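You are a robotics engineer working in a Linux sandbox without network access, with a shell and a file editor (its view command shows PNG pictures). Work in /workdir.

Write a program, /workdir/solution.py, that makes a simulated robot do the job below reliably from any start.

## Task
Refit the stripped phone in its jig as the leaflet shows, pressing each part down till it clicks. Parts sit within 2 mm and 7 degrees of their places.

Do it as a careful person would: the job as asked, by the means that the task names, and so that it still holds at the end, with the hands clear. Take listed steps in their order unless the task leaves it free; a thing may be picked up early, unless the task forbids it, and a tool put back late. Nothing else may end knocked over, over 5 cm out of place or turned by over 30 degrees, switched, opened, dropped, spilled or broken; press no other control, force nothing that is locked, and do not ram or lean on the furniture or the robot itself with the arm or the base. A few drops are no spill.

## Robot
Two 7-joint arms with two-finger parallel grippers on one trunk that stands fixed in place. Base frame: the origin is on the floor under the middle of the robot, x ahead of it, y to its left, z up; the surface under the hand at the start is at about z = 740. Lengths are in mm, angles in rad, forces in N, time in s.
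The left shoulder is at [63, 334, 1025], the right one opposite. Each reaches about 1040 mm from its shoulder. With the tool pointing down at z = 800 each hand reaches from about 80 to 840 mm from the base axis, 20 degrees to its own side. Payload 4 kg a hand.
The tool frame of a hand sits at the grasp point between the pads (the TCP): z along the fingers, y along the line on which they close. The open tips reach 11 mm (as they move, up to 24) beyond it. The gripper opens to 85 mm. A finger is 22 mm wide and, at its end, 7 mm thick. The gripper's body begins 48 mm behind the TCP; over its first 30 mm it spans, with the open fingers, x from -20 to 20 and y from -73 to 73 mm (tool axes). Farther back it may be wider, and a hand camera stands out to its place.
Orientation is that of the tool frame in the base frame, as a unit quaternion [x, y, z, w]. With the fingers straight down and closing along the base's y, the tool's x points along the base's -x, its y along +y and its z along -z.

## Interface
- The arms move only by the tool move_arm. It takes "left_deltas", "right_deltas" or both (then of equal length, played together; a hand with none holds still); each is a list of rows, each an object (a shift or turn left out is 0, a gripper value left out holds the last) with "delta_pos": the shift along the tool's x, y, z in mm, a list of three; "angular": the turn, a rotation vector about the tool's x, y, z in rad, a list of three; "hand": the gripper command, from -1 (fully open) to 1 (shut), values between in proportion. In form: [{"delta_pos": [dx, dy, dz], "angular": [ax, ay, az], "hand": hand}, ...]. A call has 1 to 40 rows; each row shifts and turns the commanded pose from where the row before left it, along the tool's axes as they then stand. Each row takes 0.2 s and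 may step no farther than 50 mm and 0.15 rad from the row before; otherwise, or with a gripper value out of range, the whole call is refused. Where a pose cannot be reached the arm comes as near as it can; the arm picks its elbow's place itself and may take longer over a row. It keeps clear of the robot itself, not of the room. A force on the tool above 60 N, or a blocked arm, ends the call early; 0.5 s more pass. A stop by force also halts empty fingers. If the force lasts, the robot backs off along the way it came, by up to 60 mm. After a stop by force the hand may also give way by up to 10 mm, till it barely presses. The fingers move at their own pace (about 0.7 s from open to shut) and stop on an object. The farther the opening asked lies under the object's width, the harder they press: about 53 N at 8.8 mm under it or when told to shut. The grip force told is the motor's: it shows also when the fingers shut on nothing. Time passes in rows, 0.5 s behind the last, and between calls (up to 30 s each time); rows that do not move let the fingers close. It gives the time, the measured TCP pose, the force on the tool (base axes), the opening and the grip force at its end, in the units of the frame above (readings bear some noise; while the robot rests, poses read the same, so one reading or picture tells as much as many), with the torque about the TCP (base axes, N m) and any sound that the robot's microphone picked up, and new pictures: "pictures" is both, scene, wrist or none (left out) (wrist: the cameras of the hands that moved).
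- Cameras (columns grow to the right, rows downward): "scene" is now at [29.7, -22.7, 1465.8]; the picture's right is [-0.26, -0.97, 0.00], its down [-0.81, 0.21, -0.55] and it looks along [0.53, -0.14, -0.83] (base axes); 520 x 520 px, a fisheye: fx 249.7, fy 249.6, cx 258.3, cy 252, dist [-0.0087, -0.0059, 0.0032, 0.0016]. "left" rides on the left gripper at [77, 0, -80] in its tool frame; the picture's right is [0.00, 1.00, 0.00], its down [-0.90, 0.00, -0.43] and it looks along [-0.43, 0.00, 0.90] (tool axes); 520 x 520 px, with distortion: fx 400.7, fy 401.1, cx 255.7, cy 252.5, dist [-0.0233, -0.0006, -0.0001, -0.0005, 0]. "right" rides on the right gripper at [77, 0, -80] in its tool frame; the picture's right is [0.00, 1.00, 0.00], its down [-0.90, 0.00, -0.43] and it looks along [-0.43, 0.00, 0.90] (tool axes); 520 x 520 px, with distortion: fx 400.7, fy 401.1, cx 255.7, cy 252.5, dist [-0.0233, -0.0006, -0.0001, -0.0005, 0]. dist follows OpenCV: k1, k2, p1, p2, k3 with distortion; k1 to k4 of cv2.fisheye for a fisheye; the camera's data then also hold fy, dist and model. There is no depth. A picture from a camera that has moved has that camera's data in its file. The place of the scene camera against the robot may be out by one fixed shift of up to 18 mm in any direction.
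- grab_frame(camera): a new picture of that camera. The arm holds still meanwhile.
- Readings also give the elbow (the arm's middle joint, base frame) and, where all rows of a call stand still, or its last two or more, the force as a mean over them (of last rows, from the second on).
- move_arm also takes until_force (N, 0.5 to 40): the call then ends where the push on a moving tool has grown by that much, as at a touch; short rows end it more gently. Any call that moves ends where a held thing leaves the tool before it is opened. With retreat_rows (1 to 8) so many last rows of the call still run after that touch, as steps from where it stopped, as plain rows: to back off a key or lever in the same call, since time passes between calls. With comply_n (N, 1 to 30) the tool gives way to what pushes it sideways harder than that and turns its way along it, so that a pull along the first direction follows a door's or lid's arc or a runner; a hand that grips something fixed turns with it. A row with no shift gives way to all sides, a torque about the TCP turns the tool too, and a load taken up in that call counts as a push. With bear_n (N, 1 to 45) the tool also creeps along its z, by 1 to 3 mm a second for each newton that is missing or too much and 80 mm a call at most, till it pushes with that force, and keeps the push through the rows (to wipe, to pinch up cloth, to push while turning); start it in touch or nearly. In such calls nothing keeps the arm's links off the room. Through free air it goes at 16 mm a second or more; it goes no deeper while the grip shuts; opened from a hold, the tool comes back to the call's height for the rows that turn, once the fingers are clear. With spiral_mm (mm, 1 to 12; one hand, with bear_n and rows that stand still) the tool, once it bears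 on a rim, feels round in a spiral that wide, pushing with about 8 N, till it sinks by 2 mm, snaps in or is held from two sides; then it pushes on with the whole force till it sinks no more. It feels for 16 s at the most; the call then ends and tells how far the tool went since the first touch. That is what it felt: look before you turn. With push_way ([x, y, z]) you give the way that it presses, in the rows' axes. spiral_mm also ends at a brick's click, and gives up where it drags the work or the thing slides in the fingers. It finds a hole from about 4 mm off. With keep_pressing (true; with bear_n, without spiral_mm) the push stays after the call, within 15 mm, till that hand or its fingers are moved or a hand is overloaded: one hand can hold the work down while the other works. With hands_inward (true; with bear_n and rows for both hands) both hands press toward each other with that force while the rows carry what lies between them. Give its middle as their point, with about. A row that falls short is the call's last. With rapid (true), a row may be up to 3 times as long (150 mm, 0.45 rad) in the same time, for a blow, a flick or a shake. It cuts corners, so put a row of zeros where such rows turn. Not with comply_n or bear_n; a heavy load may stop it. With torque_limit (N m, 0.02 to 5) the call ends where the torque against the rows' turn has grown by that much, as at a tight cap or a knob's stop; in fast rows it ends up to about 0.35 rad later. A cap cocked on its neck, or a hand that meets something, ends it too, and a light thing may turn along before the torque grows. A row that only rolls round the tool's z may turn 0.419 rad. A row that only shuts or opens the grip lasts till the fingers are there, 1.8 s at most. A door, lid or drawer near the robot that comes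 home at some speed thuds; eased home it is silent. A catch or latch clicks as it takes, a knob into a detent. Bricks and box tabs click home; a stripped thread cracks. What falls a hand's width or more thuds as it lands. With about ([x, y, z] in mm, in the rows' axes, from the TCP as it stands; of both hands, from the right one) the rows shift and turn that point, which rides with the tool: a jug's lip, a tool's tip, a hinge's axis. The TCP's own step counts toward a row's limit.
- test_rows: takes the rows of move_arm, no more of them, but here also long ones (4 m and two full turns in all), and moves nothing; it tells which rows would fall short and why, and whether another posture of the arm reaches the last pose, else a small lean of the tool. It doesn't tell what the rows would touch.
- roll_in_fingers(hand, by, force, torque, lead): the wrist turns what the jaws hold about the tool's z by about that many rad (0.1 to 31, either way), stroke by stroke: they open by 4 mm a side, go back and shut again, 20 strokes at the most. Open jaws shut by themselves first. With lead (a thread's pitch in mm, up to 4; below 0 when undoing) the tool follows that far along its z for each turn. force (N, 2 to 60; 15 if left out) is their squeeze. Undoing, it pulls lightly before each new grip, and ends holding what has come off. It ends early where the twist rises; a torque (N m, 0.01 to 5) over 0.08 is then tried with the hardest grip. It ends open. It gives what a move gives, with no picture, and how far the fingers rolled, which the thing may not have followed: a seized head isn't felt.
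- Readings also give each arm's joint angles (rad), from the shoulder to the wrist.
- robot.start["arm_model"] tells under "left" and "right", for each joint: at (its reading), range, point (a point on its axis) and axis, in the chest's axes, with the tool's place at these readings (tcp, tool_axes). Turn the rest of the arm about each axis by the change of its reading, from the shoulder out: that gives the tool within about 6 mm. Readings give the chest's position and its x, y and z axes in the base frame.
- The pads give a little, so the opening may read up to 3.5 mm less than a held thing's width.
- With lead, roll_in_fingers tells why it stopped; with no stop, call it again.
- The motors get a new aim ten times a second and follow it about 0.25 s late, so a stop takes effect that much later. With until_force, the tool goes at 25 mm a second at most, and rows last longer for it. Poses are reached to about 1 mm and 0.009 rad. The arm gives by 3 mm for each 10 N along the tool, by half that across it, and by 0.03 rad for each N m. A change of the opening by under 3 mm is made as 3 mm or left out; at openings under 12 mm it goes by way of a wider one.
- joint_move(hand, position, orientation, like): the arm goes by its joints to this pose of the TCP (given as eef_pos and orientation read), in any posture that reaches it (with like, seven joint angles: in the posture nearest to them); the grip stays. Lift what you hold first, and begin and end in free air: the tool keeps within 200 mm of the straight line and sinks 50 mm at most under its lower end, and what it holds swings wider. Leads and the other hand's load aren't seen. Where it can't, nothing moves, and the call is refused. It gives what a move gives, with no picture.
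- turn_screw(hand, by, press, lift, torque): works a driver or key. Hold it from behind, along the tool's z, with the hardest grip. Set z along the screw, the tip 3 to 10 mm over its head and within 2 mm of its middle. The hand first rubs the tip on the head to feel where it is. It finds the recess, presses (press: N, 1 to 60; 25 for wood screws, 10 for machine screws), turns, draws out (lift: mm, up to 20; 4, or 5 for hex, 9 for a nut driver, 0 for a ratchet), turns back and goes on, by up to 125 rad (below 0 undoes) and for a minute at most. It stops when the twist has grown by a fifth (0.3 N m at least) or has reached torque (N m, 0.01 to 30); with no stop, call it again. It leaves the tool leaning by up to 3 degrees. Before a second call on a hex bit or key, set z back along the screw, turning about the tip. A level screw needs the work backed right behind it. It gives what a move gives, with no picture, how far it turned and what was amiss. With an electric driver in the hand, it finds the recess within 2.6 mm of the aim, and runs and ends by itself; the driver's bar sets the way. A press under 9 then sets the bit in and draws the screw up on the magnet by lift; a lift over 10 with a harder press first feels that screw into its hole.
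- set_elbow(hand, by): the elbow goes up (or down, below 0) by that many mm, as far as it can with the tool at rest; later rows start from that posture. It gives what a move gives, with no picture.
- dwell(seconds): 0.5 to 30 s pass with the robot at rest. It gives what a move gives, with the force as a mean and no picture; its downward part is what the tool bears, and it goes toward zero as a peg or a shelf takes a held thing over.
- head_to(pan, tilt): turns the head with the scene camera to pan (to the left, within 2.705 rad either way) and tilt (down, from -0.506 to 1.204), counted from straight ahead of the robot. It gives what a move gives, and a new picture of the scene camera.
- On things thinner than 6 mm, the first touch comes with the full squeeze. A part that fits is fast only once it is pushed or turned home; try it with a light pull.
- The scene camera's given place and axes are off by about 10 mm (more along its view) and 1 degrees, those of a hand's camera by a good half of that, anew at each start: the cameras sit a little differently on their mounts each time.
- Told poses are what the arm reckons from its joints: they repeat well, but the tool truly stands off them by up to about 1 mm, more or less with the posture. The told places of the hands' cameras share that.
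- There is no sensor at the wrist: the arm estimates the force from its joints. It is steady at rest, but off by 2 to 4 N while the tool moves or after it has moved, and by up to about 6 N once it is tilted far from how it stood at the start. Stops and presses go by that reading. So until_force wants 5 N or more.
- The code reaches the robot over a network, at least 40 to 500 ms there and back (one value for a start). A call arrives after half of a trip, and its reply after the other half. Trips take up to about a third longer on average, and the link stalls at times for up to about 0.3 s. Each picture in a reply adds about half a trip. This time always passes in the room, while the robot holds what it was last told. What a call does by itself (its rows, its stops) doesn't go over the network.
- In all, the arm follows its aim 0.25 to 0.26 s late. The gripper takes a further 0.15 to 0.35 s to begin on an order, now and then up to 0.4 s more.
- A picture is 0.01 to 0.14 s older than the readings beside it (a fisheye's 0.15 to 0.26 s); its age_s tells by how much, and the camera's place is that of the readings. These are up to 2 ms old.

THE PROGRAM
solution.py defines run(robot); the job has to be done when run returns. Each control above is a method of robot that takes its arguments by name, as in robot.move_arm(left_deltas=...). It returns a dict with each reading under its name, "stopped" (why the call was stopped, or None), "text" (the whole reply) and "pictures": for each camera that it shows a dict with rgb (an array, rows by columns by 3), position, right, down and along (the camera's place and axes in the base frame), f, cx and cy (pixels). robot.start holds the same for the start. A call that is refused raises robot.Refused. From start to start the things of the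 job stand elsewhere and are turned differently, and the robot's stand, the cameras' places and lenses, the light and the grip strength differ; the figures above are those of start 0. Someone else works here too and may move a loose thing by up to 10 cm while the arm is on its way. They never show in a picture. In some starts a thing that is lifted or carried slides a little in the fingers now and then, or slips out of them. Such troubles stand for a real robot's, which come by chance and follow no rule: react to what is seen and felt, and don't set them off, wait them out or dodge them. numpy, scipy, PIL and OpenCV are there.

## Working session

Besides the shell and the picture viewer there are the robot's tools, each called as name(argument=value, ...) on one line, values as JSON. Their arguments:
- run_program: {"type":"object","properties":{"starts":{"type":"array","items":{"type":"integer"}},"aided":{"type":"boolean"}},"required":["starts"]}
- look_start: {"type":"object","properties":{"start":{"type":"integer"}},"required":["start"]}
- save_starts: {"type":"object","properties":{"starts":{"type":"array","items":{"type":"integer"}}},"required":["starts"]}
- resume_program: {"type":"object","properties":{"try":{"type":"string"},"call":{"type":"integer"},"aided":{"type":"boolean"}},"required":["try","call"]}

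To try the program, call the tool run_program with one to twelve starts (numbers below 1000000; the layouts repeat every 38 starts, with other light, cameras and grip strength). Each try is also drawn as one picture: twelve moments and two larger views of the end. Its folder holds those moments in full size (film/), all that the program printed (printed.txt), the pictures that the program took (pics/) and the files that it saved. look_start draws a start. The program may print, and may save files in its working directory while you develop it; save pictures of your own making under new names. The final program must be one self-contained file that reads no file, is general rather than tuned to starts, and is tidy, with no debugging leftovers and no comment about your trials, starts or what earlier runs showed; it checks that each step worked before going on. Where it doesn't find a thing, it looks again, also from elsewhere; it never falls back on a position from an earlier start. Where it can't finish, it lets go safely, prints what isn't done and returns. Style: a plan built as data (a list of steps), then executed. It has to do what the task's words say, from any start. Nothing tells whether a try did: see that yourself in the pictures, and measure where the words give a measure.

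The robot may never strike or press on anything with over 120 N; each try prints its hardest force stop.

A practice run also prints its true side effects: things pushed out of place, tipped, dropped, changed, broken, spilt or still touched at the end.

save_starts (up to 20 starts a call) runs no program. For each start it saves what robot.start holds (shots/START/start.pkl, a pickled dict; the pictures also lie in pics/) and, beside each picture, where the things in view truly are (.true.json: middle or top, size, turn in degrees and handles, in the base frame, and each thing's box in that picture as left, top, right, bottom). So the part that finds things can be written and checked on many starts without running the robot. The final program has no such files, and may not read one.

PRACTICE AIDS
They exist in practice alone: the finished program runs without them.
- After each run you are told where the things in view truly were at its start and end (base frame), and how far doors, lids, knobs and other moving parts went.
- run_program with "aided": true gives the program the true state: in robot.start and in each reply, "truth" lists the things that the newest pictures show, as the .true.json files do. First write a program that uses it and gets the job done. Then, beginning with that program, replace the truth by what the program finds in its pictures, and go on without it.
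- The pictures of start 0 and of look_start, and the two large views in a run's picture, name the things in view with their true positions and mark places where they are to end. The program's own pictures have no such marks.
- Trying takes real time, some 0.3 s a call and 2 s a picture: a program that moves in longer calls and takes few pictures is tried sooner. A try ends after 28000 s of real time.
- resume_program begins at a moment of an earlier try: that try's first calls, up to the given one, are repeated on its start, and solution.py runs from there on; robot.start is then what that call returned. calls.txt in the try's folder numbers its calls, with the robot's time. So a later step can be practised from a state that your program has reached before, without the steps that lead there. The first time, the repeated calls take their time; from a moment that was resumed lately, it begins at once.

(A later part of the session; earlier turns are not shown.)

```bash
cd /workdir; cat /tmp/surv.txt; ps aux | grep python | head; wc -l dev/src/*.py
```

```text
028_start93 90s boards 0.8 0.8 leaflet [2. 2.]
   buzzer t29 ranks [1]: 0.45@178(612.5,-248.8,752.3 y-57.4 t90) 0.35@3
1 189s boards 0.6 0.9 leaflet [0. 2.]
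   battery t0 ranks [0]: 0.36@2
2 107s boards 1.1 0.4 leaflet [1. 2.]
   earpiece t47 ranks [2]: 0.25@538(404.3,-181.2,749.7 y55.7 t40)
6 112s boards 0.7 1.0 leaflet [2. 0.]
   large camera t0 ranks [8]: 0.43@276(493.0,-104.7,743.1 y79.2 t90) 0.41@187(508.3,137.6,740.9 y65.8 t0) 0.40@235(671.1,-143.8,767.5 y-90.6 t180)
   earpiece t0 ranks [10]: 0.26@214(600.3,83.7,752.1 y76.2 t42)
10 195s boards 0.5 0.4 leaflet [2. 1.]
   buzzer t0 ranks [1]: 0.44@1 0.37@482(594.2,245.0,759.1 y0.6 t180) 0.36@493(533.9,277.1,753.3 y17.2 t90)
13 159s boards 1.0 1.1 leaflet [-1.  2.]
   buzzer t0 ranks []: 0.54@547(656.4,261.6,753.3 y-11.9 t180) 0.44@80(586.1,-258.1,752.5 y-85.7 t90) 0.44@167(679.2,-119.2,751.0 y-0.1 t180)
17 75s boards 0.5 0.2 leaflet [2. 2.]
   buzzer t29 ranks [1]: 0.61@622(498.3,231.7,754.4 y-32.2 t180) 0.40@570(540.3,194.4,752.5 y141.1 t90)
agent    27354  0.0  0.0   4320  2644 ?        S    06:22   0:00 grep python
   73 dev/src/00_head.py
  162 dev/src/10_shape.py
  138 dev/src/15_models.py
   35 dev/src/17_plan.py
  216 dev/src/20_picture.py
  116 dev/src/25_finding.py
  215 dev/src/27_bench.py
  137 dev/src/30_arm.py
  169 dev/src/40_moves.py
  350 dev/src/50_work.py
 1611 total
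 12 parallel starts need <=250MB RSS each (machine 4GB; run 027 OOM). /tmp/mon.txt = background memory monitor
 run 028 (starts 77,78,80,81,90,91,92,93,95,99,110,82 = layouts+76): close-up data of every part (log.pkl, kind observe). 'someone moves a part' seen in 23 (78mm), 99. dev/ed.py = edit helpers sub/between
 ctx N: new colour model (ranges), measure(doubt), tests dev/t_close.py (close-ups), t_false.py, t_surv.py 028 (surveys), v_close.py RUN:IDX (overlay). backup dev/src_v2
```

```bash
cd /workdir; cat dev/src/00_head.py dev/src/10_shape.py dev/src/17_plan.py
```

```text
"""Refit the stripped phone in its jig, part by part, in the leaflet's order.

Every thing is known by a small model made of coloured blocks.  The hand cameras
are calibrated on the phone and on the fingers, a survey finds the parts, and each
one is measured from close by, picked, measured again in the fingers against its
pocket, set in and pressed till it clicks.  Parts that lie askew, upside down or
too far out are first laid flat on a free spot of the mat.
Lengths are in mm, angles in rad, forces in N; poses are 4 x 4 matrices.
"""
import math
from collections import namedtuple
from functools import cached_property, lru_cache
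from itertools import product

import cv2
import numpy as np
from scipy.spatial.transform import Rotation

PI = math.pi
UP = np.array([0.0, 0.0, 1.0])


# ---------------------------------------------------------------- poses

def pose(shift=(0, 0, 0), turn=(0, 0, 0)):
    """The pose with this shift and this rotation vector."""
    result = np.eye(4)
    result[:3, :3] = cv2.Rodrigues(np.array(turn, float))[0]
    result[:3, 3] = shift
    return result


def flat(x, y, z, yaw=0.0):
    return pose((x, y, z), (0, 0, yaw))


def nudge(values):
    """A small change of pose, given as three shifts and three turns."""
    return pose(values[:3], values[3:6])


def inverse(frame):
    return np.linalg.inv(frame)


def carry(frame, points):
    return np.asarray(points, float) @ frame[:3, :3].T + frame[:3, 3]


def raised(frame, height):
    return pose(height * UP) @ frame


def turn_of(frame):
    return Rotation.from_matrix(frame[:3, :3]).as_rotvec()


def yaw_of(frame):
    return math.atan2(frame[1, 0], frame[0, 0])


def tilt_of(frame):
    return math.acos(np.clip(frame[2, 2], -1, 1))


def wrap(angle, period=2 * PI):
    return (angle + period / 2) % period - period / 2


def norm(vectors):
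    return np.linalg.norm(vectors, axis=-1)


# ---------------------------------------------------------------- shapes

Piece = namedtuple("Piece", "colour outline low high solid")
GROUNDS = ("mat", "grey", "beige")     # the colours that parts lie on


def prism(colour, outline, z):
    """A solid over this range of heights; with a single height, a mark painted on a face."""
    low, high = z if isinstance(z, tuple) else (z, z)
    return Piece(colour, np.array(outline, float), low, high, high > low)


def block(colour, x, y, z):
    return prism(colour, [(x[0], y[0]), (x[1], y[0]), (x[1], y[1]), (x[0], y[1])], z)


def disc(colour, x, y, radius, z):
    angles = np.arange(16) * PI / 8
    return prism(colour, np.c_[np.cos(angles), np.sin(angles)] * radius * 1.02 + (x, y), z)


def span(middle, size):
    return middle - size / 2, middle + size / 2


class Boxes:
    """Solid boxes, each given by its lower and upper corner in one frame."""

    def __init__(self, corners):
        self.corners = np.array(corners, float).reshape(-1, 2, 3)

    @property
    def vertices(self):
        """The eight corners of each box."""
        return np.stack([self.corners[:, ends, (0, 1, 2)] for ends in np.ndindex(2, 2, 2)], 1)

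    def hold(self, points):
        """Which points lie inside a box."""
        return ((points[:, None] > self.corners[:, 0]) & (points[:, None] < self.corners[:, 1])).all(2).any(1)

    def hide(self, points, eye, margin):
        """Which points the boxes, grown by the margin, hide from the eye."""
        ray = (eye - points + 1e-9)[:, None]
        one = (self.corners[:, 0] - margin - points[:, None]) / ray
        two = (self.corners[:, 1] + margin - points[:, None]) / ray
        enter, leave = np.minimum(one, two).max(2), np.maximum(one, two).min(2)
        return ((enter < leave) & (leave > 0) & (enter < 1)).any(1)

    def skin(self, step):
        """Points spread over the faces of the boxes."""
        points = []
        for low, high in self.corners:
            axes = [np.linspace(a, b, 2 + int((b - a) / step)) for a, b in zip(low, high)]
            grid = np.stack(np.meshgrid(*axes), -1).reshape(-1, 3)
            points.append(grid[(np.isclose(grid, low) | np.isclose(grid, high)).any(1)])
        return np.concatenate(points)


class Shape:
    """A thing made of pieces, with its origin under its middle; later pieces cover earlier ones."""

    def __init__(self, *pieces, rounding=0.0, symmetry=1, grounds=GROUNDS):
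        self.pieces, self.rounding, self.symmetry, self.grounds = pieces, rounding, symmetry, grounds
        self.colours = sorted({piece.colour for piece in pieces})
        self.solids = Boxes([[(*p.outline.min(0), p.low), (*p.outline.max(0), p.high)] for p in pieces if p.solid])
        corners = np.concatenate([p.outline for p in pieces])
        self.low, self.high = corners.min(0), corners.max(0)
        self.size = self.high - self.low
        self.height = max(p.high for p in pieces)
        index, height = self.top(self.low + self.size * np.mgrid[0.025:1:0.05, 0.025:1:0.05].reshape(2, -1).T)
        self.face = height[index >= 0].mean()

    def top(self, places):
        """The uppermost piece at each place (-1: none) and its height."""
        index, height = np.full(len(places), -1), np.full(len(places), -1e3)
        for number, piece in enumerate(self.pieces):
            side = np.roll(piece.outline, -1, 0) - piece.outline
            away = places[:, None] - piece.outline
            inside = (side[:, 0] * away[..., 1] >= side[:, 1] * away[..., 0]).all(1) & (piece.high >= height - 0.01)
            index[inside], height[inside] = number, piece.high
        return index, height

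    @cached_property
    def paint(self):
        """Points on the top, their colours, and how far they lie from the nearest edge."""
        places = self.low + self.size * np.mgrid[0.02:1:0.04, 0.02:1:0.04].reshape(2, -1).T
        index, height = self.top(places)
        room = norm(places[:, None] - self.edges[0][:, :2]).min(1)
        clear = (index >= 0) & (room > 0.5)
        return np.c_[places, height][clear], np.array([self.pieces[number].colour for number in index[clear]]), room[clear]

    @cached_property
    def tumbled(self):
        """The thing upside down and on its broad sides: each as a shape, with the thing's own pose in that shape's frame."""
        turns = [(PI, 0, 0)] + [np.roll((side * PI / 2, 0, 0), axis) * (1, 1, 0) for axis in (0, 1) for side in (-1, 1)
                                if self.size[1 - axis] < 4 * self.height and (side > 0 or self.symmetry == 1)]
        result = []
        for turn in turns:
            corners = np.sort(carry(pose(turn=turn), self.solids.corners), 1)
            shift = -np.r_[(corners[:, 0, :2].min(0) + corners[:, 1, :2].max(0)) / 2, corners[:, 0, 2].min()]
            pieces = [block(piece.colour, *map(tuple, box.T))
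                      for piece, box in zip([piece for piece in self.pieces if piece.solid], corners + shift)]
            result.append((Shape(*sorted(pieces, key=lambda piece: piece.high), rounding=self.rounding), pose(shift, turn)))
        return result

    @cached_property
    def edges(self):
        """Points on the edges, their directions, their weights and the step of colour across them."""
        step = max(0.8, self.size.sum() / 110)
        rows = []
        for number, piece in enumerate(self.pieces):
            for start, end in zip(piece.outline, np.roll(piece.outline, -1, 0)):
                length = norm(end - start)
                along = (end - start) / length
                out = np.array([along[1], -along[0]])
                spare = min(max(0.7, self.rounding), length / 2) if len(piece.outline) == 4 else length / 2
                places = start + along * np.linspace(spare, length - spare, 1 + int((length - 2 * spare) / step))[:, None]
                inner, outer = self.top(places - 0.2 * out), self.top(places + 0.2 * out)
                for place, own, other, level in zip(places, inner[0], outer[0], outer[1]):
                    beside = self.pieces[other].colour if other >= 0 and abs(level - piece.high) < 0.9 else None
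                    if own != number or beside == piece.colour or not (beside or piece.solid) or level > piece.high:
                        continue
                    change = np.subtract(COLOURS[piece.colour][0], COLOURS[beside][0]) if beside else np.zeros(3)
                    rows.append([*place, piece.high, *along, 0, 1.0, *change / max(norm(change), 1e-9)])
                    if piece.high - piece.low > 1.5 and level <= piece.low + 0.1:
                        rows.append([*place, piece.low, *along, 0, 0.25, 0, 0, 0])
        rows = np.array(rows)
        return rows[:, :3], rows[:, 3:6], rows[:, 6], rows[:, 7:]

    @lru_cache(maxsize=None)
    def pattern(self, cell):
        """The look from above as weights on a chart's layers: one for each colour, two for edges."""
        rim = max(2.5, 1.5 * cell)
        half = int((norm(np.maximum(-self.low, self.high)) + 2 * rim) / cell)
        fine = (np.arange(3 * (2 * half + 1)) - 3 * half - 1) * cell / 3
        index = self.top(np.stack(np.meshgrid(fine, fine), -1).reshape(-1, 2))[0].reshape(len(fine), -1)
        away = cv2.distanceTransform((index < 0).astype(np.uint8), cv2.DIST_L2, 3) * cell / 3
        layers = []
        for colour in self.colours:
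            own = np.isin(index, [n for n, piece in enumerate(self.pieces) if piece.colour == colour])
            near = cv2.distanceTransform((~own).astype(np.uint8), cv2.DIST_L2, 3) * cell / 3
            ring = (away > 0.5 * rim) & (near < 1.8 * rim)
            layers.append((own / max(own.sum(), 1) ** 0.5, ring))
        inside, outside = sum(own.sum() for own, _ in layers), sum(ring.sum() for _, ring in layers)
        layers = [cv2.resize(own / inside - 0.6 * ring / outside, (2 * half + 1,) * 2, interpolation=cv2.INTER_AREA) * 9
                  for own, ring in layers]
        points, along, weight, _ = (values[self.edges[2] == 1] for values in self.edges)
        columns, rows = np.round(points[:, :2] / cell + half).astype(int).T
        for part in (along[:, 1] ** 2 - along[:, 0] ** 2, -2 * along[:, 0] * along[:, 1]):
            layers.append(np.zeros_like(layers[0]))
            np.add.at(layers[-1], (rows, columns), part / len(points))
        return np.dstack(layers).astype(np.float32)

    def turned_pattern(self, cell, yaw):
        layers = self.pattern(cell)
        half = len(layers) // 2
        spin = cv2.getRotationMatrix2D((half, half), -math.degrees(yaw), 1)
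        layers = np.dstack([cv2.warpAffine(layer, spin, layer.shape) for layer in np.moveaxis(layers, 2, 0)])
        layers[..., -2:] = layers[..., -2:] @ flat(0, 0, 0, 2 * yaw)[:2, :2].T
        return layers


# ---------------------------------------------------------------- the plan

# Two opposite faces to hold a part by: turned about its z from closing along its y, they lie 'width' apart,
# are 'length' long about 'middle' and span the heights 'low' to 'high'.
Grip = namedtuple("Grip", "turn middle length width low high")
# Where to press, in the part's frame, and how far the fingers stand apart for it.
Press = namedtuple("Press", "x y opening")
# The seat is where the part's foot ends, in the phone's frame; 'drop' is from how high it may be let go there.
Step = namedtuple("Step", "name shape seat grips presses drop")

PLAN = [
    Step("small camera", SMALL_CAMERA, (-43, 22, 0), [Grip(0, 0, 11.8, 11.8, 0, 4.8)], [Press(-3, 0, 0)], 1.2),
    Step("large camera", LARGE_CAMERA, (-60, 22, 0), [Grip(0, 0, 14.5, 14.5, 0, 5.6)], [Press(3, 0, 0)], 1.2),
    Step("buzzer", BUZZER, (60, 3, 0), [Grip(0, 0, 17.8, 8.8, 0, 4.8), Grip(PI / 2, 0, 8.8, 17.8, 0, 4.8)],
         [Press(0, 0, 0)], 1.2),
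    Step("earpiece", EARPIECE, (-70.5, -13, 0), [Grip(0, 0, 6.9, 17.8, 0, 4.8), Grip(PI / 2, 0, 17.8, 6.9, 0, 4.8)],
         [Press(0, 0, 0)], 1.2),
    Step("main board", MAIN_BOARD, (-45.5, -15, 0), [Grip(0, -8.7, 16.8, 34.5, 0.3, 4.3)], [Press(-3.5, 0, 0)], 1.2),
    Step("camera clamp", CLAMP, (-52.2, 22, 2.3), [Grip(0, 0, 33.7, 17.4, 0, 5.2)], [Press(0, 0, 8)], 1.2),
    Step("speaker", SPEAKER, (60, 21.5, 0), [Grip(PI / 2, 0, 19.8, 23.8, 0, 5.4), Grip(0, 0, 23.8, 19.8, 0, 5.4)],
         [Press(0, 0, 0)], 1.2),
    Step("charging board", CHARGING_BOARD, (60, -19, 0), [Grip(0, 7.2, 10.9, 25.4, 0.4, 4.2)], [Press(7, 0, 0)], 3.8),
    Step("battery", BATTERY, (9, 0, 0), [Grip(0, 0, 63.3, 53.6, 0, 5)],
         [Press(0, 0, 0), Press(18, 0, 0), Press(-18, 0, 0)], 1.2),
    Step("ribbon", RIBBON, (10, -19, 1.6), [Grip(0, -44.1, 6.8, 11.8, 0, 4.4)],
         [Press(0, 0, 0), Press(-44.1, 0, 0), Press(44.1, 0, 0)], 2.5),
    Step("plug guard", PLUG_GUARD, (-34.2, -19, 1.9), [Grip(0, 0, 11, 18.5, 0, 5.2)], [Press(0, 0, 0)], 2.5),
]
# Parts that are easy to tell, or may lie over others, are looked for first.
SEARCH_ORDER = [RIBBON, BATTERY, MAIN_BOARD, CLAMP, SPEAKER, CHARGING_BOARD, LARGE_CAMERA, SMALL_CAMERA, EARPIECE,
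                BUZZER, PLUG_GUARD]

PROUD = 1.1       # how far a part that is set in stands above its seat till it is pressed
CLEAR = 14.0      # the height over the phone's floor at which the hand and its load travel
MOST_MOVES, MOST_SEARCHES = 24, 4     # for one part
```

```bash
cd /workdir; cat dev/src/15_models.py dev/src/20_picture.py
```

```text
# ---------------------------------------------------------------- the hand

CAMERA_MOUNT = np.array([[0, -0.9025, -0.4308, 77], [1, 0, 0, 0], [0, -0.4308, 0.9025, -80], [0, 0, 0, 1]])


def tip_depth(opening):
    """How far the finger tips reach beyond the TCP: they swing on links 57.5 mm long."""
    return math.sqrt(57.5 ** 2 - (opening / 2 - 5.5) ** 2) - 33.0


@lru_cache(maxsize=None)
def gripper(opening):
    """The fingers and their links, in the tool's frame."""
    half, tip = opening / 2, tip_depth(opening)
    one = [[(-11, half, tip - 37.5), (11, half + 7, tip)],
           [(-8, half + 7, tip - 37.5), (8, half + 13, tip - 4)],
           [(-19, half - 2, tip - 60), (19, half + 31, tip - 34)]]
    return Boxes(one + [[(low[0], -high[1], low[2]), (high[0], -low[1], high[2])] for low, high in one])


@lru_cache(maxsize=None)
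def hand_skin(opening, play):
    """Points on the hand's outside, with the fingers anywhere between this opening and a wider one."""
    narrow, wide = gripper(opening).corners, gripper(opening + play).corners
    swept = np.stack([np.minimum(narrow, wide)[:, 0], np.maximum(narrow, wide)[:, 1]], 1)
    pads = Boxes(swept[[0, 1, 3, 4]]).skin(2.5)
    body = Boxes([*swept[[2, 5]], [(-20, -68, -80), (20, 68, -48)], [(-52, -45, -120), (45, 45, -48)],
                  [(40, -22, -115), (97, 22, -70)], [(-48, -48, -260), (85, 48, -120)]])
    return np.r_[pads[pads[:, 2] > tip_depth(opening) - 11], body.skin(16)]


class Fingers:
    """The outline of the finger pads against the table, as the hand's camera sees it."""
    solids = Boxes([])

    def __init__(self, opening):
        half, tip = opening / 2, tip_depth(opening)
        rows = []
        for side in (-1, 1):
            rows += [(-10.6, side * half, z, 0, 0, side) for z in np.arange(tip - 26, tip - 5)]
            rows += [(x, side * half, tip, side, 0, 0) for x in np.arange(-6, 7)]
            rows += [(10.2, side * (half + y), tip - 1.3, 0, 1, 0) for y in np.arange(1.5, 5.6, 0.4)]
        rows = np.array(rows, float)
        self.edges = rows[:, :3], rows[:, 3:], np.ones(len(rows)), np.full((len(rows), 3), 0.58)


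# ---------------------------------------------------------------- the things

# Each colour as it looks in full light, with the ranges of its brightness and of its saturation.
COLOURS = {
    "mat": ((100, 135, 115), (85, 145), (0.16, 0.23)), "grey": ((150, 150, 153), (105, 170), (0, 0.02)),
    "beige": ((186, 173, 130), (110, 190), (0.17, 0.28)), "paper": ((195, 198, 178), (150, 225), (0.05, 0.1)),
    "floor": ((115, 115, 118), (90, 170), (0, 0.02)), "tape": ((182, 182, 166), (150, 240), (0.04, 0.1)),
    "copper": ((175, 110, 65), (80, 170), (0.3, 0.6)), "pink": ((195, 140, 150), (120, 200), (0.15, 0.27)),
    "gold": ((200, 182, 105), (100, 230), (0.18, 0.6)), "red": ((165, 76, 68), (60, 150), (0.3, 1.0)),
    "black": ((56, 57, 59), (15, 85), (0, 0.05)), "silver": ((195, 195, 194), (115, 300), (0, 0.03)),
    "teal": ((55, 127, 127), (70, 170), (0.25, 0.6)), "purple": ((118, 85, 166), (85, 170), (0.22, 0.45)),
    "green": ((48, 103, 62), (45, 160), (0.3, 0.7)), "blue": ((58, 85, 135), (55, 210), (0.25, 0.8)),
    "yellow": ((200, 162, 58), (85, 235), (0.45, 1.05)), "orange": ((215, 122, 52), (90, 190), (0.42, 1.05)),
}


def contacts(x, y):
    return [block("gold", span(x + side * 1.38, 1.85), span(y, 3.2), 0) for side in (-1, 1)]


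def border(colour, x, y, width, z):
    """Four marks that run round a rectangle's middle, x and y from it, and leave out its corners."""
    return ([block(colour, (-71, 71), span(side * (y + width / 2), width), z) for side in (-1, 1)]
            + [block(colour, span(side * (x + width / 2), width), (-30, 30), z) for side in (-1, 1)])


PHONE = Shape(
    block("floor", (-75, 75), (-34, 34), 0), *border("red", 80.5, 39.5, 6, -0.5),
    *border("silver", 76.8, 35.8, 1.2, 2.2), *border("black", 78, 37, 1.5, 2.2),
    block("tape", (-18, 36), (10.4, 19.6), 0), block("tape", (-18, 36), (-19.6, -10.4), 0),
    block("copper", (-60.8, -38.6), (-29, -1), 0), block("pink", (-57.3, -48.1), (-16.7, -7.5), 0),
    *contacts(-60, 22), *contacts(-43, 22), *contacts(-70.5, -13), *contacts(60, 21.5), *contacts(60, 3), *contacts(60, -19),
    rounding=1.5, grounds=("mat",))


def slab(colour, length, width, z):
    return block(colour, span(0, length), span(0, width), z)


def socket(x, y):
    """The black walls round a plug's place on a board."""
    return ([block("black", span(x + side * 4.2, 0.7), span(y, 14), (1, 2.3)) for side in (-1, 1)]
            + [block("black", span(x, 7.7), span(y + side * 6.65, 0.7), (1, 2.3)) for side in (-1, 1)]
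            + [block("gold", span(x, 1.8), span(y, 9.6), 1.3)])


def pedestals(colour, *spots):
    return [block(colour, span(x, length), span(y, width), (5, 12)) for x, y, length, width in spots]


GREY_BOARD = Shape(
    slab("grey", 180, 170, (0, 5)),
    *pedestals("grey", (-60.3, 55, 7, 15), (0, 55, 10, 10), (60, 55, 12, 12), (-45, -5, 26, 14), (50, -25, 30, 30), (-45, -60, 9, 19)),
    rounding=10, grounds=("mat",))
BEIGE_BOARD = Shape(
    slab("beige", 190, 210, (0, 5)),
    *pedestals("beige", (-70, -60, 15, 8), (-5, -55, 22, 22), (65, -55, 20, 16), (-30, 18, 56, 46), (-44, 85, 7, 10), (44, 85, 7, 10)),
    rounding=10, grounds=("mat",))

JIG = Shape(
    slab("black", 234, 24, (-20, -15.5)), slab("black", 190, 99, (-20, -4)), slab("red", 174, 92, (-4, 0)),
    *[block("silver", span(side * 107, 9), (-4.5, 4.5), (-16, -13)) for side in (-1, 1)],
    *[block("silver", (-78, 78), span(side * 36.2, 1.6), (0, 2.2)) for side in (-1, 1)],
    *[block("silver", span(side * 77.2, 1.6), (-37, 37), (0, 2.2)) for side in (-1, 1)],
    *[block("gold", span(x, 4), span(22, 4), (0, 9)) for x in (-72.4, -32)])
LEAFLET_FOOT = Shape(block("paper", (-210, 210), (0, 12), (0, 1)), grounds=("mat",))
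LEAFLET = Shape(*[block("paper", (-213, 213), (0.51 * z - 5, 200), (z, z + 6)) for z in range(0, 270, 6)])

SMALL_CAMERA = Shape(slab("teal", 11.7, 11.7, (0, 4.8)), disc("black", 0, 0, 4.35, 5.3), symmetry=4)
LARGE_CAMERA = Shape(slab("silver", 14.5, 14.5, (0, 5.6)), disc("black", 0, 0, 5.35, 6.3), symmetry=4)
BUZZER = Shape(slab("silver", 17.8, 8.8, (0, 4.8)), slab("purple", 12.3, 6.8, 4.9), symmetry=2)
EARPIECE = Shape(slab("red", 6.9, 17.8, (0, 4.8)), slab("black", 3.6, 12.8, 5), rounding=1.2, symmetry=2)
MAIN_BOARD = Shape(
    slab("green", 35.8, 35.8, (0, 1)), block("silver", (-17.1, -0.3), (-17.25, 17.25), (1, 4.3)),
    block("black", (4.6, 12.4), (10, 17), (1, 2.4)), *socket(11.3, -4))
CLAMP = Shape(
    *[block("yellow", (-16.85, 16.85), span(side * 7.3, 2.8), (0, 5.2)) for side in (-1, 1)],
    *[block("yellow", span(side * 15.42, 2.86), (-5.9, 5.9), (3, 5.2)) for side in (-1, 1)],
    *[disc("yellow", side * 20.25, 0, 3.4, (4, 5.2)) for side in (-1, 1)], symmetry=2)
SPEAKER = Shape(slab("black", 23.8, 19.8, (0, 5.4)), slab("silver", 16.2, 12.1, 5.7), rounding=1.2, symmetry=2)
CHARGING_BOARD = Shape(
    slab("blue", 26, 26, (0, 1)), block("black", (1.8, 12.7), (8.6, 12.7), (1, 4.2)),
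    block("black", (1.8, 12.7), (-12.7, -4.7), (1, 4.2)), block("silver", (4.1, 12.6), (-1.3, 6.9), (1, 4.3)), *socket(-5.8, 0))
BATTERY = Shape(
    slab("black", 63.3, 53.6, (0, 5)), block("yellow", (-31.4, -21.2), (-26.1, 26.1), 5),
    block("silver", (6.1, 28.8), (-23, -14), 5))
RIBBON = Shape(
    slab("orange", 81.4, 11.1, (4, 4.5)), *[block("black", span(side * 44.1, 6.8), (-5.9, 5.9), (0, 4.3)) for side in (-1, 1)],
    *[block("silver", span(side * 44.1, 6.1), (-5.45, 5.45), 4.5) for side in (-1, 1)], symmetry=2)
PLUG_GUARD = Shape(
    *[block("silver", (-5.5, 5.5), span(side * 8.85, 0.8), (0, 4.6)) for side in (-1, 1)], slab("silver", 11, 18.5, (4.6, 5.2)),
    *[disc("black", 0, y, 0.8, 5.2) for y in (-5, 0, 5)], symmetry=2)
# ---------------------------------------------------------------- pictures

def sample(image, pixels):
    """The image's values at these pixels; 0 outside it."""
    spots = np.ascontiguousarray(pixels, np.float32).reshape(-1, 2)
    count = len(spots)
    spots = np.concatenate([spots, np.zeros((-count % 512, 2), np.float32)]).reshape(-1, 512, 2)
    values = cv2.remap(image, spots, None, cv2.INTER_LINEAR)
    return values.reshape(-1, *image.shape[2:])[:count].reshape(*pixels.shape[:-1], *image.shape[2:])


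class Camera:
    """What is learnt about a hand camera: how it truly sits, how its told place is off, its colour cast."""

    def __init__(self):
        self.offset, self.drifts, self.gain = np.eye(4), [], np.ones(3, np.float32)

    @property
    def fingers(self):
        """The tool's pose in the camera's frame."""
        return inverse(CAMERA_MOUNT @ self.offset)


class Picture:
    def __init__(self, data, camera, opening):
        self.data, self.camera, self.opening = data, camera, opening
        left, _, right = np.linalg.svd(np.c_[data["right"], data["down"], data["along"]])
        self.told = pose(data["position"])
        self.told[:3, :3] = left @ right

    @property
    @lru_cache(maxsize=6)
    def image(self):
        return cv2.GaussianBlur(self.data["rgb"].astype(np.float32), (0, 0), 0.6) * self.camera.gain

    @property
    def frame(self):
        return pose(-np.mean(self.camera.drifts[:12], 0)) @ self.told @ self.camera.offset

    def pixels(self, points):
        """Where points given in the camera's frame show."""
        depth = np.maximum(points[..., 2], 1.0)
        x, y = np.clip(points[..., 0] / depth, -2, 2), np.clip(points[..., 1] / depth, -2, 2)
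        k1, k2, p1, p2, k3 = self.data["dist"]
        r = x * x + y * y
        bend = 1 + r * (k1 + r * (k2 + r * k3))
        return np.stack([self.data["f"] * (x * bend + 2 * p1 * x * y + p2 * (r + 2 * x * x)) + self.data["cx"],
                         self.data["fy"] * (y * bend + p1 * (r + 2 * y * y) + 2 * p2 * x * y) + self.data["cy"]], -1)

    def grain_at(self, seen):
        """How large a pixel is at a pose given in the camera's frame."""
        return norm(seen[:3, 3]) / self.data["f"]

    def within(self, pixels, border):
        return ((pixels > border) & (pixels < np.array(self.image.shape[1::-1]) - 1 - border)).all(-1)

    def hidden(self, points, things=()):
        """Which points, given in the camera's frame, lie behind the gripper or one of the things (shape, pose)."""
        screens = [(gripper(round(self.opening, 1)), inverse(self.camera.fingers), 0.7)]
        screens += [(shape.solids, inverse(place) @ self.frame, 0.0) for shape, place in things]
        hidden = np.zeros(len(points), bool)
        for boxes, frame, margin in screens:
            local, bounds = carry(frame, points), Boxes([boxes.corners.min((0, 1)), boxes.corners.max((0, 1))])
            near = np.flatnonzero(bounds.hide(local, frame[:3, 3], margin))
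            for first in range(0, len(near), 3000):
                batch = near[first:first + 3000]
                hidden[batch] |= boxes.hide(local[batch], frame[:3, 3], margin)
        return hidden


SHADES = (0.0, 0.2, 0.4, 0.6)     # how much darker things may look, on a log scale


def tones(rgb):
    """Brightness on a log scale, and a vector whose direction is the hue and whose length is the saturation."""
    red, green, blue = np.moveaxis(np.asarray(rgb, np.float32), -1, 0)
    light = (red + green + blue) / 3 + 10
    return np.stack([np.log(light), (red - green) / 2 ** 0.5 / light, (red + green - 2 * blue) / 6 ** 0.5 / light], -1)


def agreement(values, colour, shade=0.0):
    """How well tones, taken in a shade that deep, agree with a colour: from 0 to 1."""
    rgb, lights, saturations = COLOURS[colour]
    hue = tones(rgb)[1:] / norm(tones(rgb)[1:])
    light, along, across = values[..., 0] + shade, values[..., 1:] @ hue, values[..., 1] * hue[1] - values[..., 2] * hue[0]
    usual = np.clip(along, *saturations)
    misses = ((light - np.clip(light, *np.log(np.add(lights, 10)).tolist())) / 0.13) ** 2
    misses += ((along - usual) ** 2 + across ** 2) / (0.03 + 0.1 * usual + 1.5 * np.exp(-light)) ** 2
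    return 1 / (1 + misses / 8) ** 2


class Chart:
    """Pictures laid out on a plane, a cell to a pixel; each cell comes from the picture that sees it best."""

    def __init__(self, pictures, plane, size, cell, cover=()):
        self.plane, self.cell = plane, cell
        self.axes = [np.arange(-int(s / 2 / cell), int(s / 2 / cell) + 1) * cell for s in size]
        grid = np.stack(np.meshgrid(*self.axes, 0.0), -1).reshape(-1, 3)
        rgb, nearest = np.zeros((len(grid), 3), np.float32), np.full(len(grid), np.inf)
        for picture in pictures:
            points = carry(inverse(picture.frame) @ plane, grid)
            pixels, distance = picture.pixels(points), norm(points)
            use = np.flatnonzero(picture.within(pixels, 1) & (distance < nearest))
            use = use[~picture.hidden(points[use], cover)]
            if len(use):
                blur = 0.4 * cell * picture.data["f"] / np.median(distance[use])
                rgb[use], nearest[use] = sample(cv2.GaussianBlur(picture.image, (0, 0), blur), pixels[use]), distance[use]
        self.rgb = rgb.reshape(len(self.axes[1]), -1, 3)
        self.seen = np.isfinite(nearest).reshape(self.rgb.shape[:2])
        self.tones, self.matches, self.grounds = tones(self.rgb), {}, {}
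        self.shade = max(SHADES, key=lambda shade: sum(agreement(self.tones[::4, ::4], colour, shade).sum() for colour in GROUNDS))

    def match(self, colour):
        if colour not in self.matches:
            self.matches[colour] = self.seen * agreement(self.tones, colour, self.shade)
        return self.matches[colour]

    def ground(self, colour):
        """The match with a colour, where much of it lies around."""
        if colour not in self.grounds:
            around, seen = (cv2.blur(np.float32(layer), (int(60 / self.cell) | 1,) * 2) for layer in (self.match(colour), self.seen))
            self.grounds[colour] = self.match(colour) * np.clip(around / (seen + 1e-3) / 0.15 - 0.7, 0, 1)
        return self.grounds[colour]

    @cached_property
    def grain(self):
        """How strongly, and which way, the colour changes at each cell."""
        light = np.log(self.rgb + 40)
        dx, dy = cv2.Sobel(light, -1, 1, 0) / 8, cv2.Sobel(light, -1, 0, 1) / 8
        xx, yy, xy = (cv2.GaussianBlur((a * b).sum(2), (0, 0), 0.6) for a, b in ((dx, dx), (dy, dy), (dx, dy)))
        scale = cv2.erode(self.seen.astype(np.uint8), np.ones((5, 5))) / (xx + yy + 0.05 ** 2)
        return [(xx - yy) * scale, 2 * xy * scale]

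    def spot(self, shape, count=1, yaws=None):
        """The best places for a shape lying with its top in the plane, as (score, pose)."""
        if yaws is None:
            steps = max(6, round(norm(shape.size) * 1.2 / self.cell / shape.symmetry))
            yaws = np.arange(steps) * 2 * PI / shape.symmetry / steps
        ground = np.max([self.ground(colour) for colour in shape.grounds], 0)
        layers = np.dstack([self.match(colour) - ground for colour in shape.colours] + self.grain).astype(np.float32)
        half = len(shape.pattern(self.cell)) // 2
        layers = np.pad(layers, ((half, half), (half, half), (0, 0)))
        best, turns, found = np.full(self.seen.shape, -9, np.float32), np.zeros(self.seen.shape), []
        for yaw in yaws:
            scores = cv2.matchTemplate(layers, shape.turned_pattern(self.cell, yaw), cv2.TM_CCORR)
            turns[scores > best], best = yaw, np.maximum(best, scores)
        for _ in range(count):
            row, column = np.unravel_index(best.argmax(), best.shape)
            place = flat(self.axes[0][column], self.axes[1][row], -shape.face, turns[row, column])
            found.append((float(best[row, column]), self.plane @ place))
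            cv2.circle(best, (int(column), int(row)), int(0.6 * shape.size.max() / self.cell), -9.0, -1)
        return found


def find_edges(picture, shape, seen, reach, cover=()):
    """Look for the shape's visible edges within reach (pixels) of where the pose 'seen' puts them.

    Gives the edges' points, their normals in the picture, where along these they were found,
    their weights, their strengths (about 0 to 1), and whether they lie between two known colours."""
    points, along, weight, change = shape.edges
    eye = inverse(seen)[:3, 3]
    in_camera = carry(seen, points)
    pixels = picture.pixels(in_camera)
    keep = picture.within(pixels, reach + 3) & ~shape.solids.hide(points, eye, -0.12)
    if not isinstance(shape, Fingers):
        keep &= ~picture.hidden(in_camera, [thing for thing in cover if thing[0] is not shape])
    points, weight, change, pixels = points[keep], weight[keep], change[keep], pixels[keep]
    way = picture.pixels(carry(seen, points + 0.5 * along[keep])) - pixels
    way /= norm(way)[:, None] + 1e-9
    normal = np.c_[way[:, 1], -way[:, 0]]
    if not len(points):
        return points, normal, weight, weight, weight, change.any(1)
    steps = np.arange(-reach - 1.5, reach + 1.6, 0.5)
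    line = pixels[:, None] + steps[:, None] * normal[:, None]
    profile = sum(sample(picture.image, line + side * way[:, None]) for side in (-1, 0, 1)) / 3
    slope = profile[:, 4:] - profile[:, :-4]
    rise = np.where(change.any(1)[:, None], np.maximum((slope * change[:, None]).sum(2), 0), norm(slope))
    steps = steps[2:-2]
    peak = (rise[:, 1:-1] >= rise[:, :-2]) & (rise[:, 1:-1] > rise[:, 2:])
    merit = peak * np.sqrt(rise[:, 1:-1]) * np.exp(-0.5 * (steps[1:-1] / reach) ** 2)
    rows, best = np.arange(len(points)), merit.argmax(1) + 1
    before, at, after = rise[rows, best - 1], rise[rows, best], rise[rows, best + 1]
    shift = steps[best] + 0.25 * np.clip((before - after) / np.minimum(before - 2 * at + after, -1e-6), -1, 1)
    strength = peak.any(1) * at ** 2 / (at ** 2 + 14.0 ** 2)
    return points, normal, (pixels * normal).sum(1) + shift, weight, strength, change.any(1)


def adjust(views, poses, spread, reaches=(4, 3, 2, 1.5), cover=()):
    """Fit unknowns, each within about its spread of 0, so that shapes lie on the edges in pictures.

    views lists (picture, shape); poses(values) gives each shape's pose in that picture's camera.
    Gives the values and, for each view, the share of the visible edges that is met."""
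    spread = np.array(spread, float)
    values = np.zeros(len(spread))
    for reach in reaches:
        found = [find_edges(picture, shape, seen, reach, cover) for (picture, shape), seen in zip(views, poses(values))]

        def misses(trial):
            return np.concatenate([(picture.pixels(carry(seen, points)) * normal).sum(1) - target for
                                   (picture, _), seen, (points, normal, target, *_) in zip(views, poses(trial), found)])

        miss = misses(values)
        slopes = np.stack([misses(values + 1e-4 * unit * spread) - miss for unit in np.eye(len(spread))], 1) / 1e-4
        trust = np.concatenate([weight * strength for *_, weight, strength, _ in found])
        change = np.zeros(len(spread))
        for _ in range(4):
            weighted = slopes.T * trust / (1 + ((miss + slopes @ change) / (0.3 * reach)) ** 2) ** 2
            change = -np.linalg.solve(weighted @ slopes + np.eye(len(spread)), weighted @ miss + values / spread)
        values = values + change * spread
    shares = []
    for (picture, _), seen, (points, normal, target, weight, strength, marked) in zip(views, poses(values), found):
        miss = (picture.pixels(carry(seen, points)) * normal).sum(1) - target
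        met = weight * strength * np.exp(-0.5 * miss ** 2 / (0.6 ** 2 + (0.25 / picture.grain_at(seen)) ** 2))
        kinds = [marked, ~marked]
        shares.append(blend([met[kind].sum() / (weight[kind].sum() + 2) for kind in kinds], [weight[kind].sum() for kind in kinds]))
    return values, np.array(shares)
```

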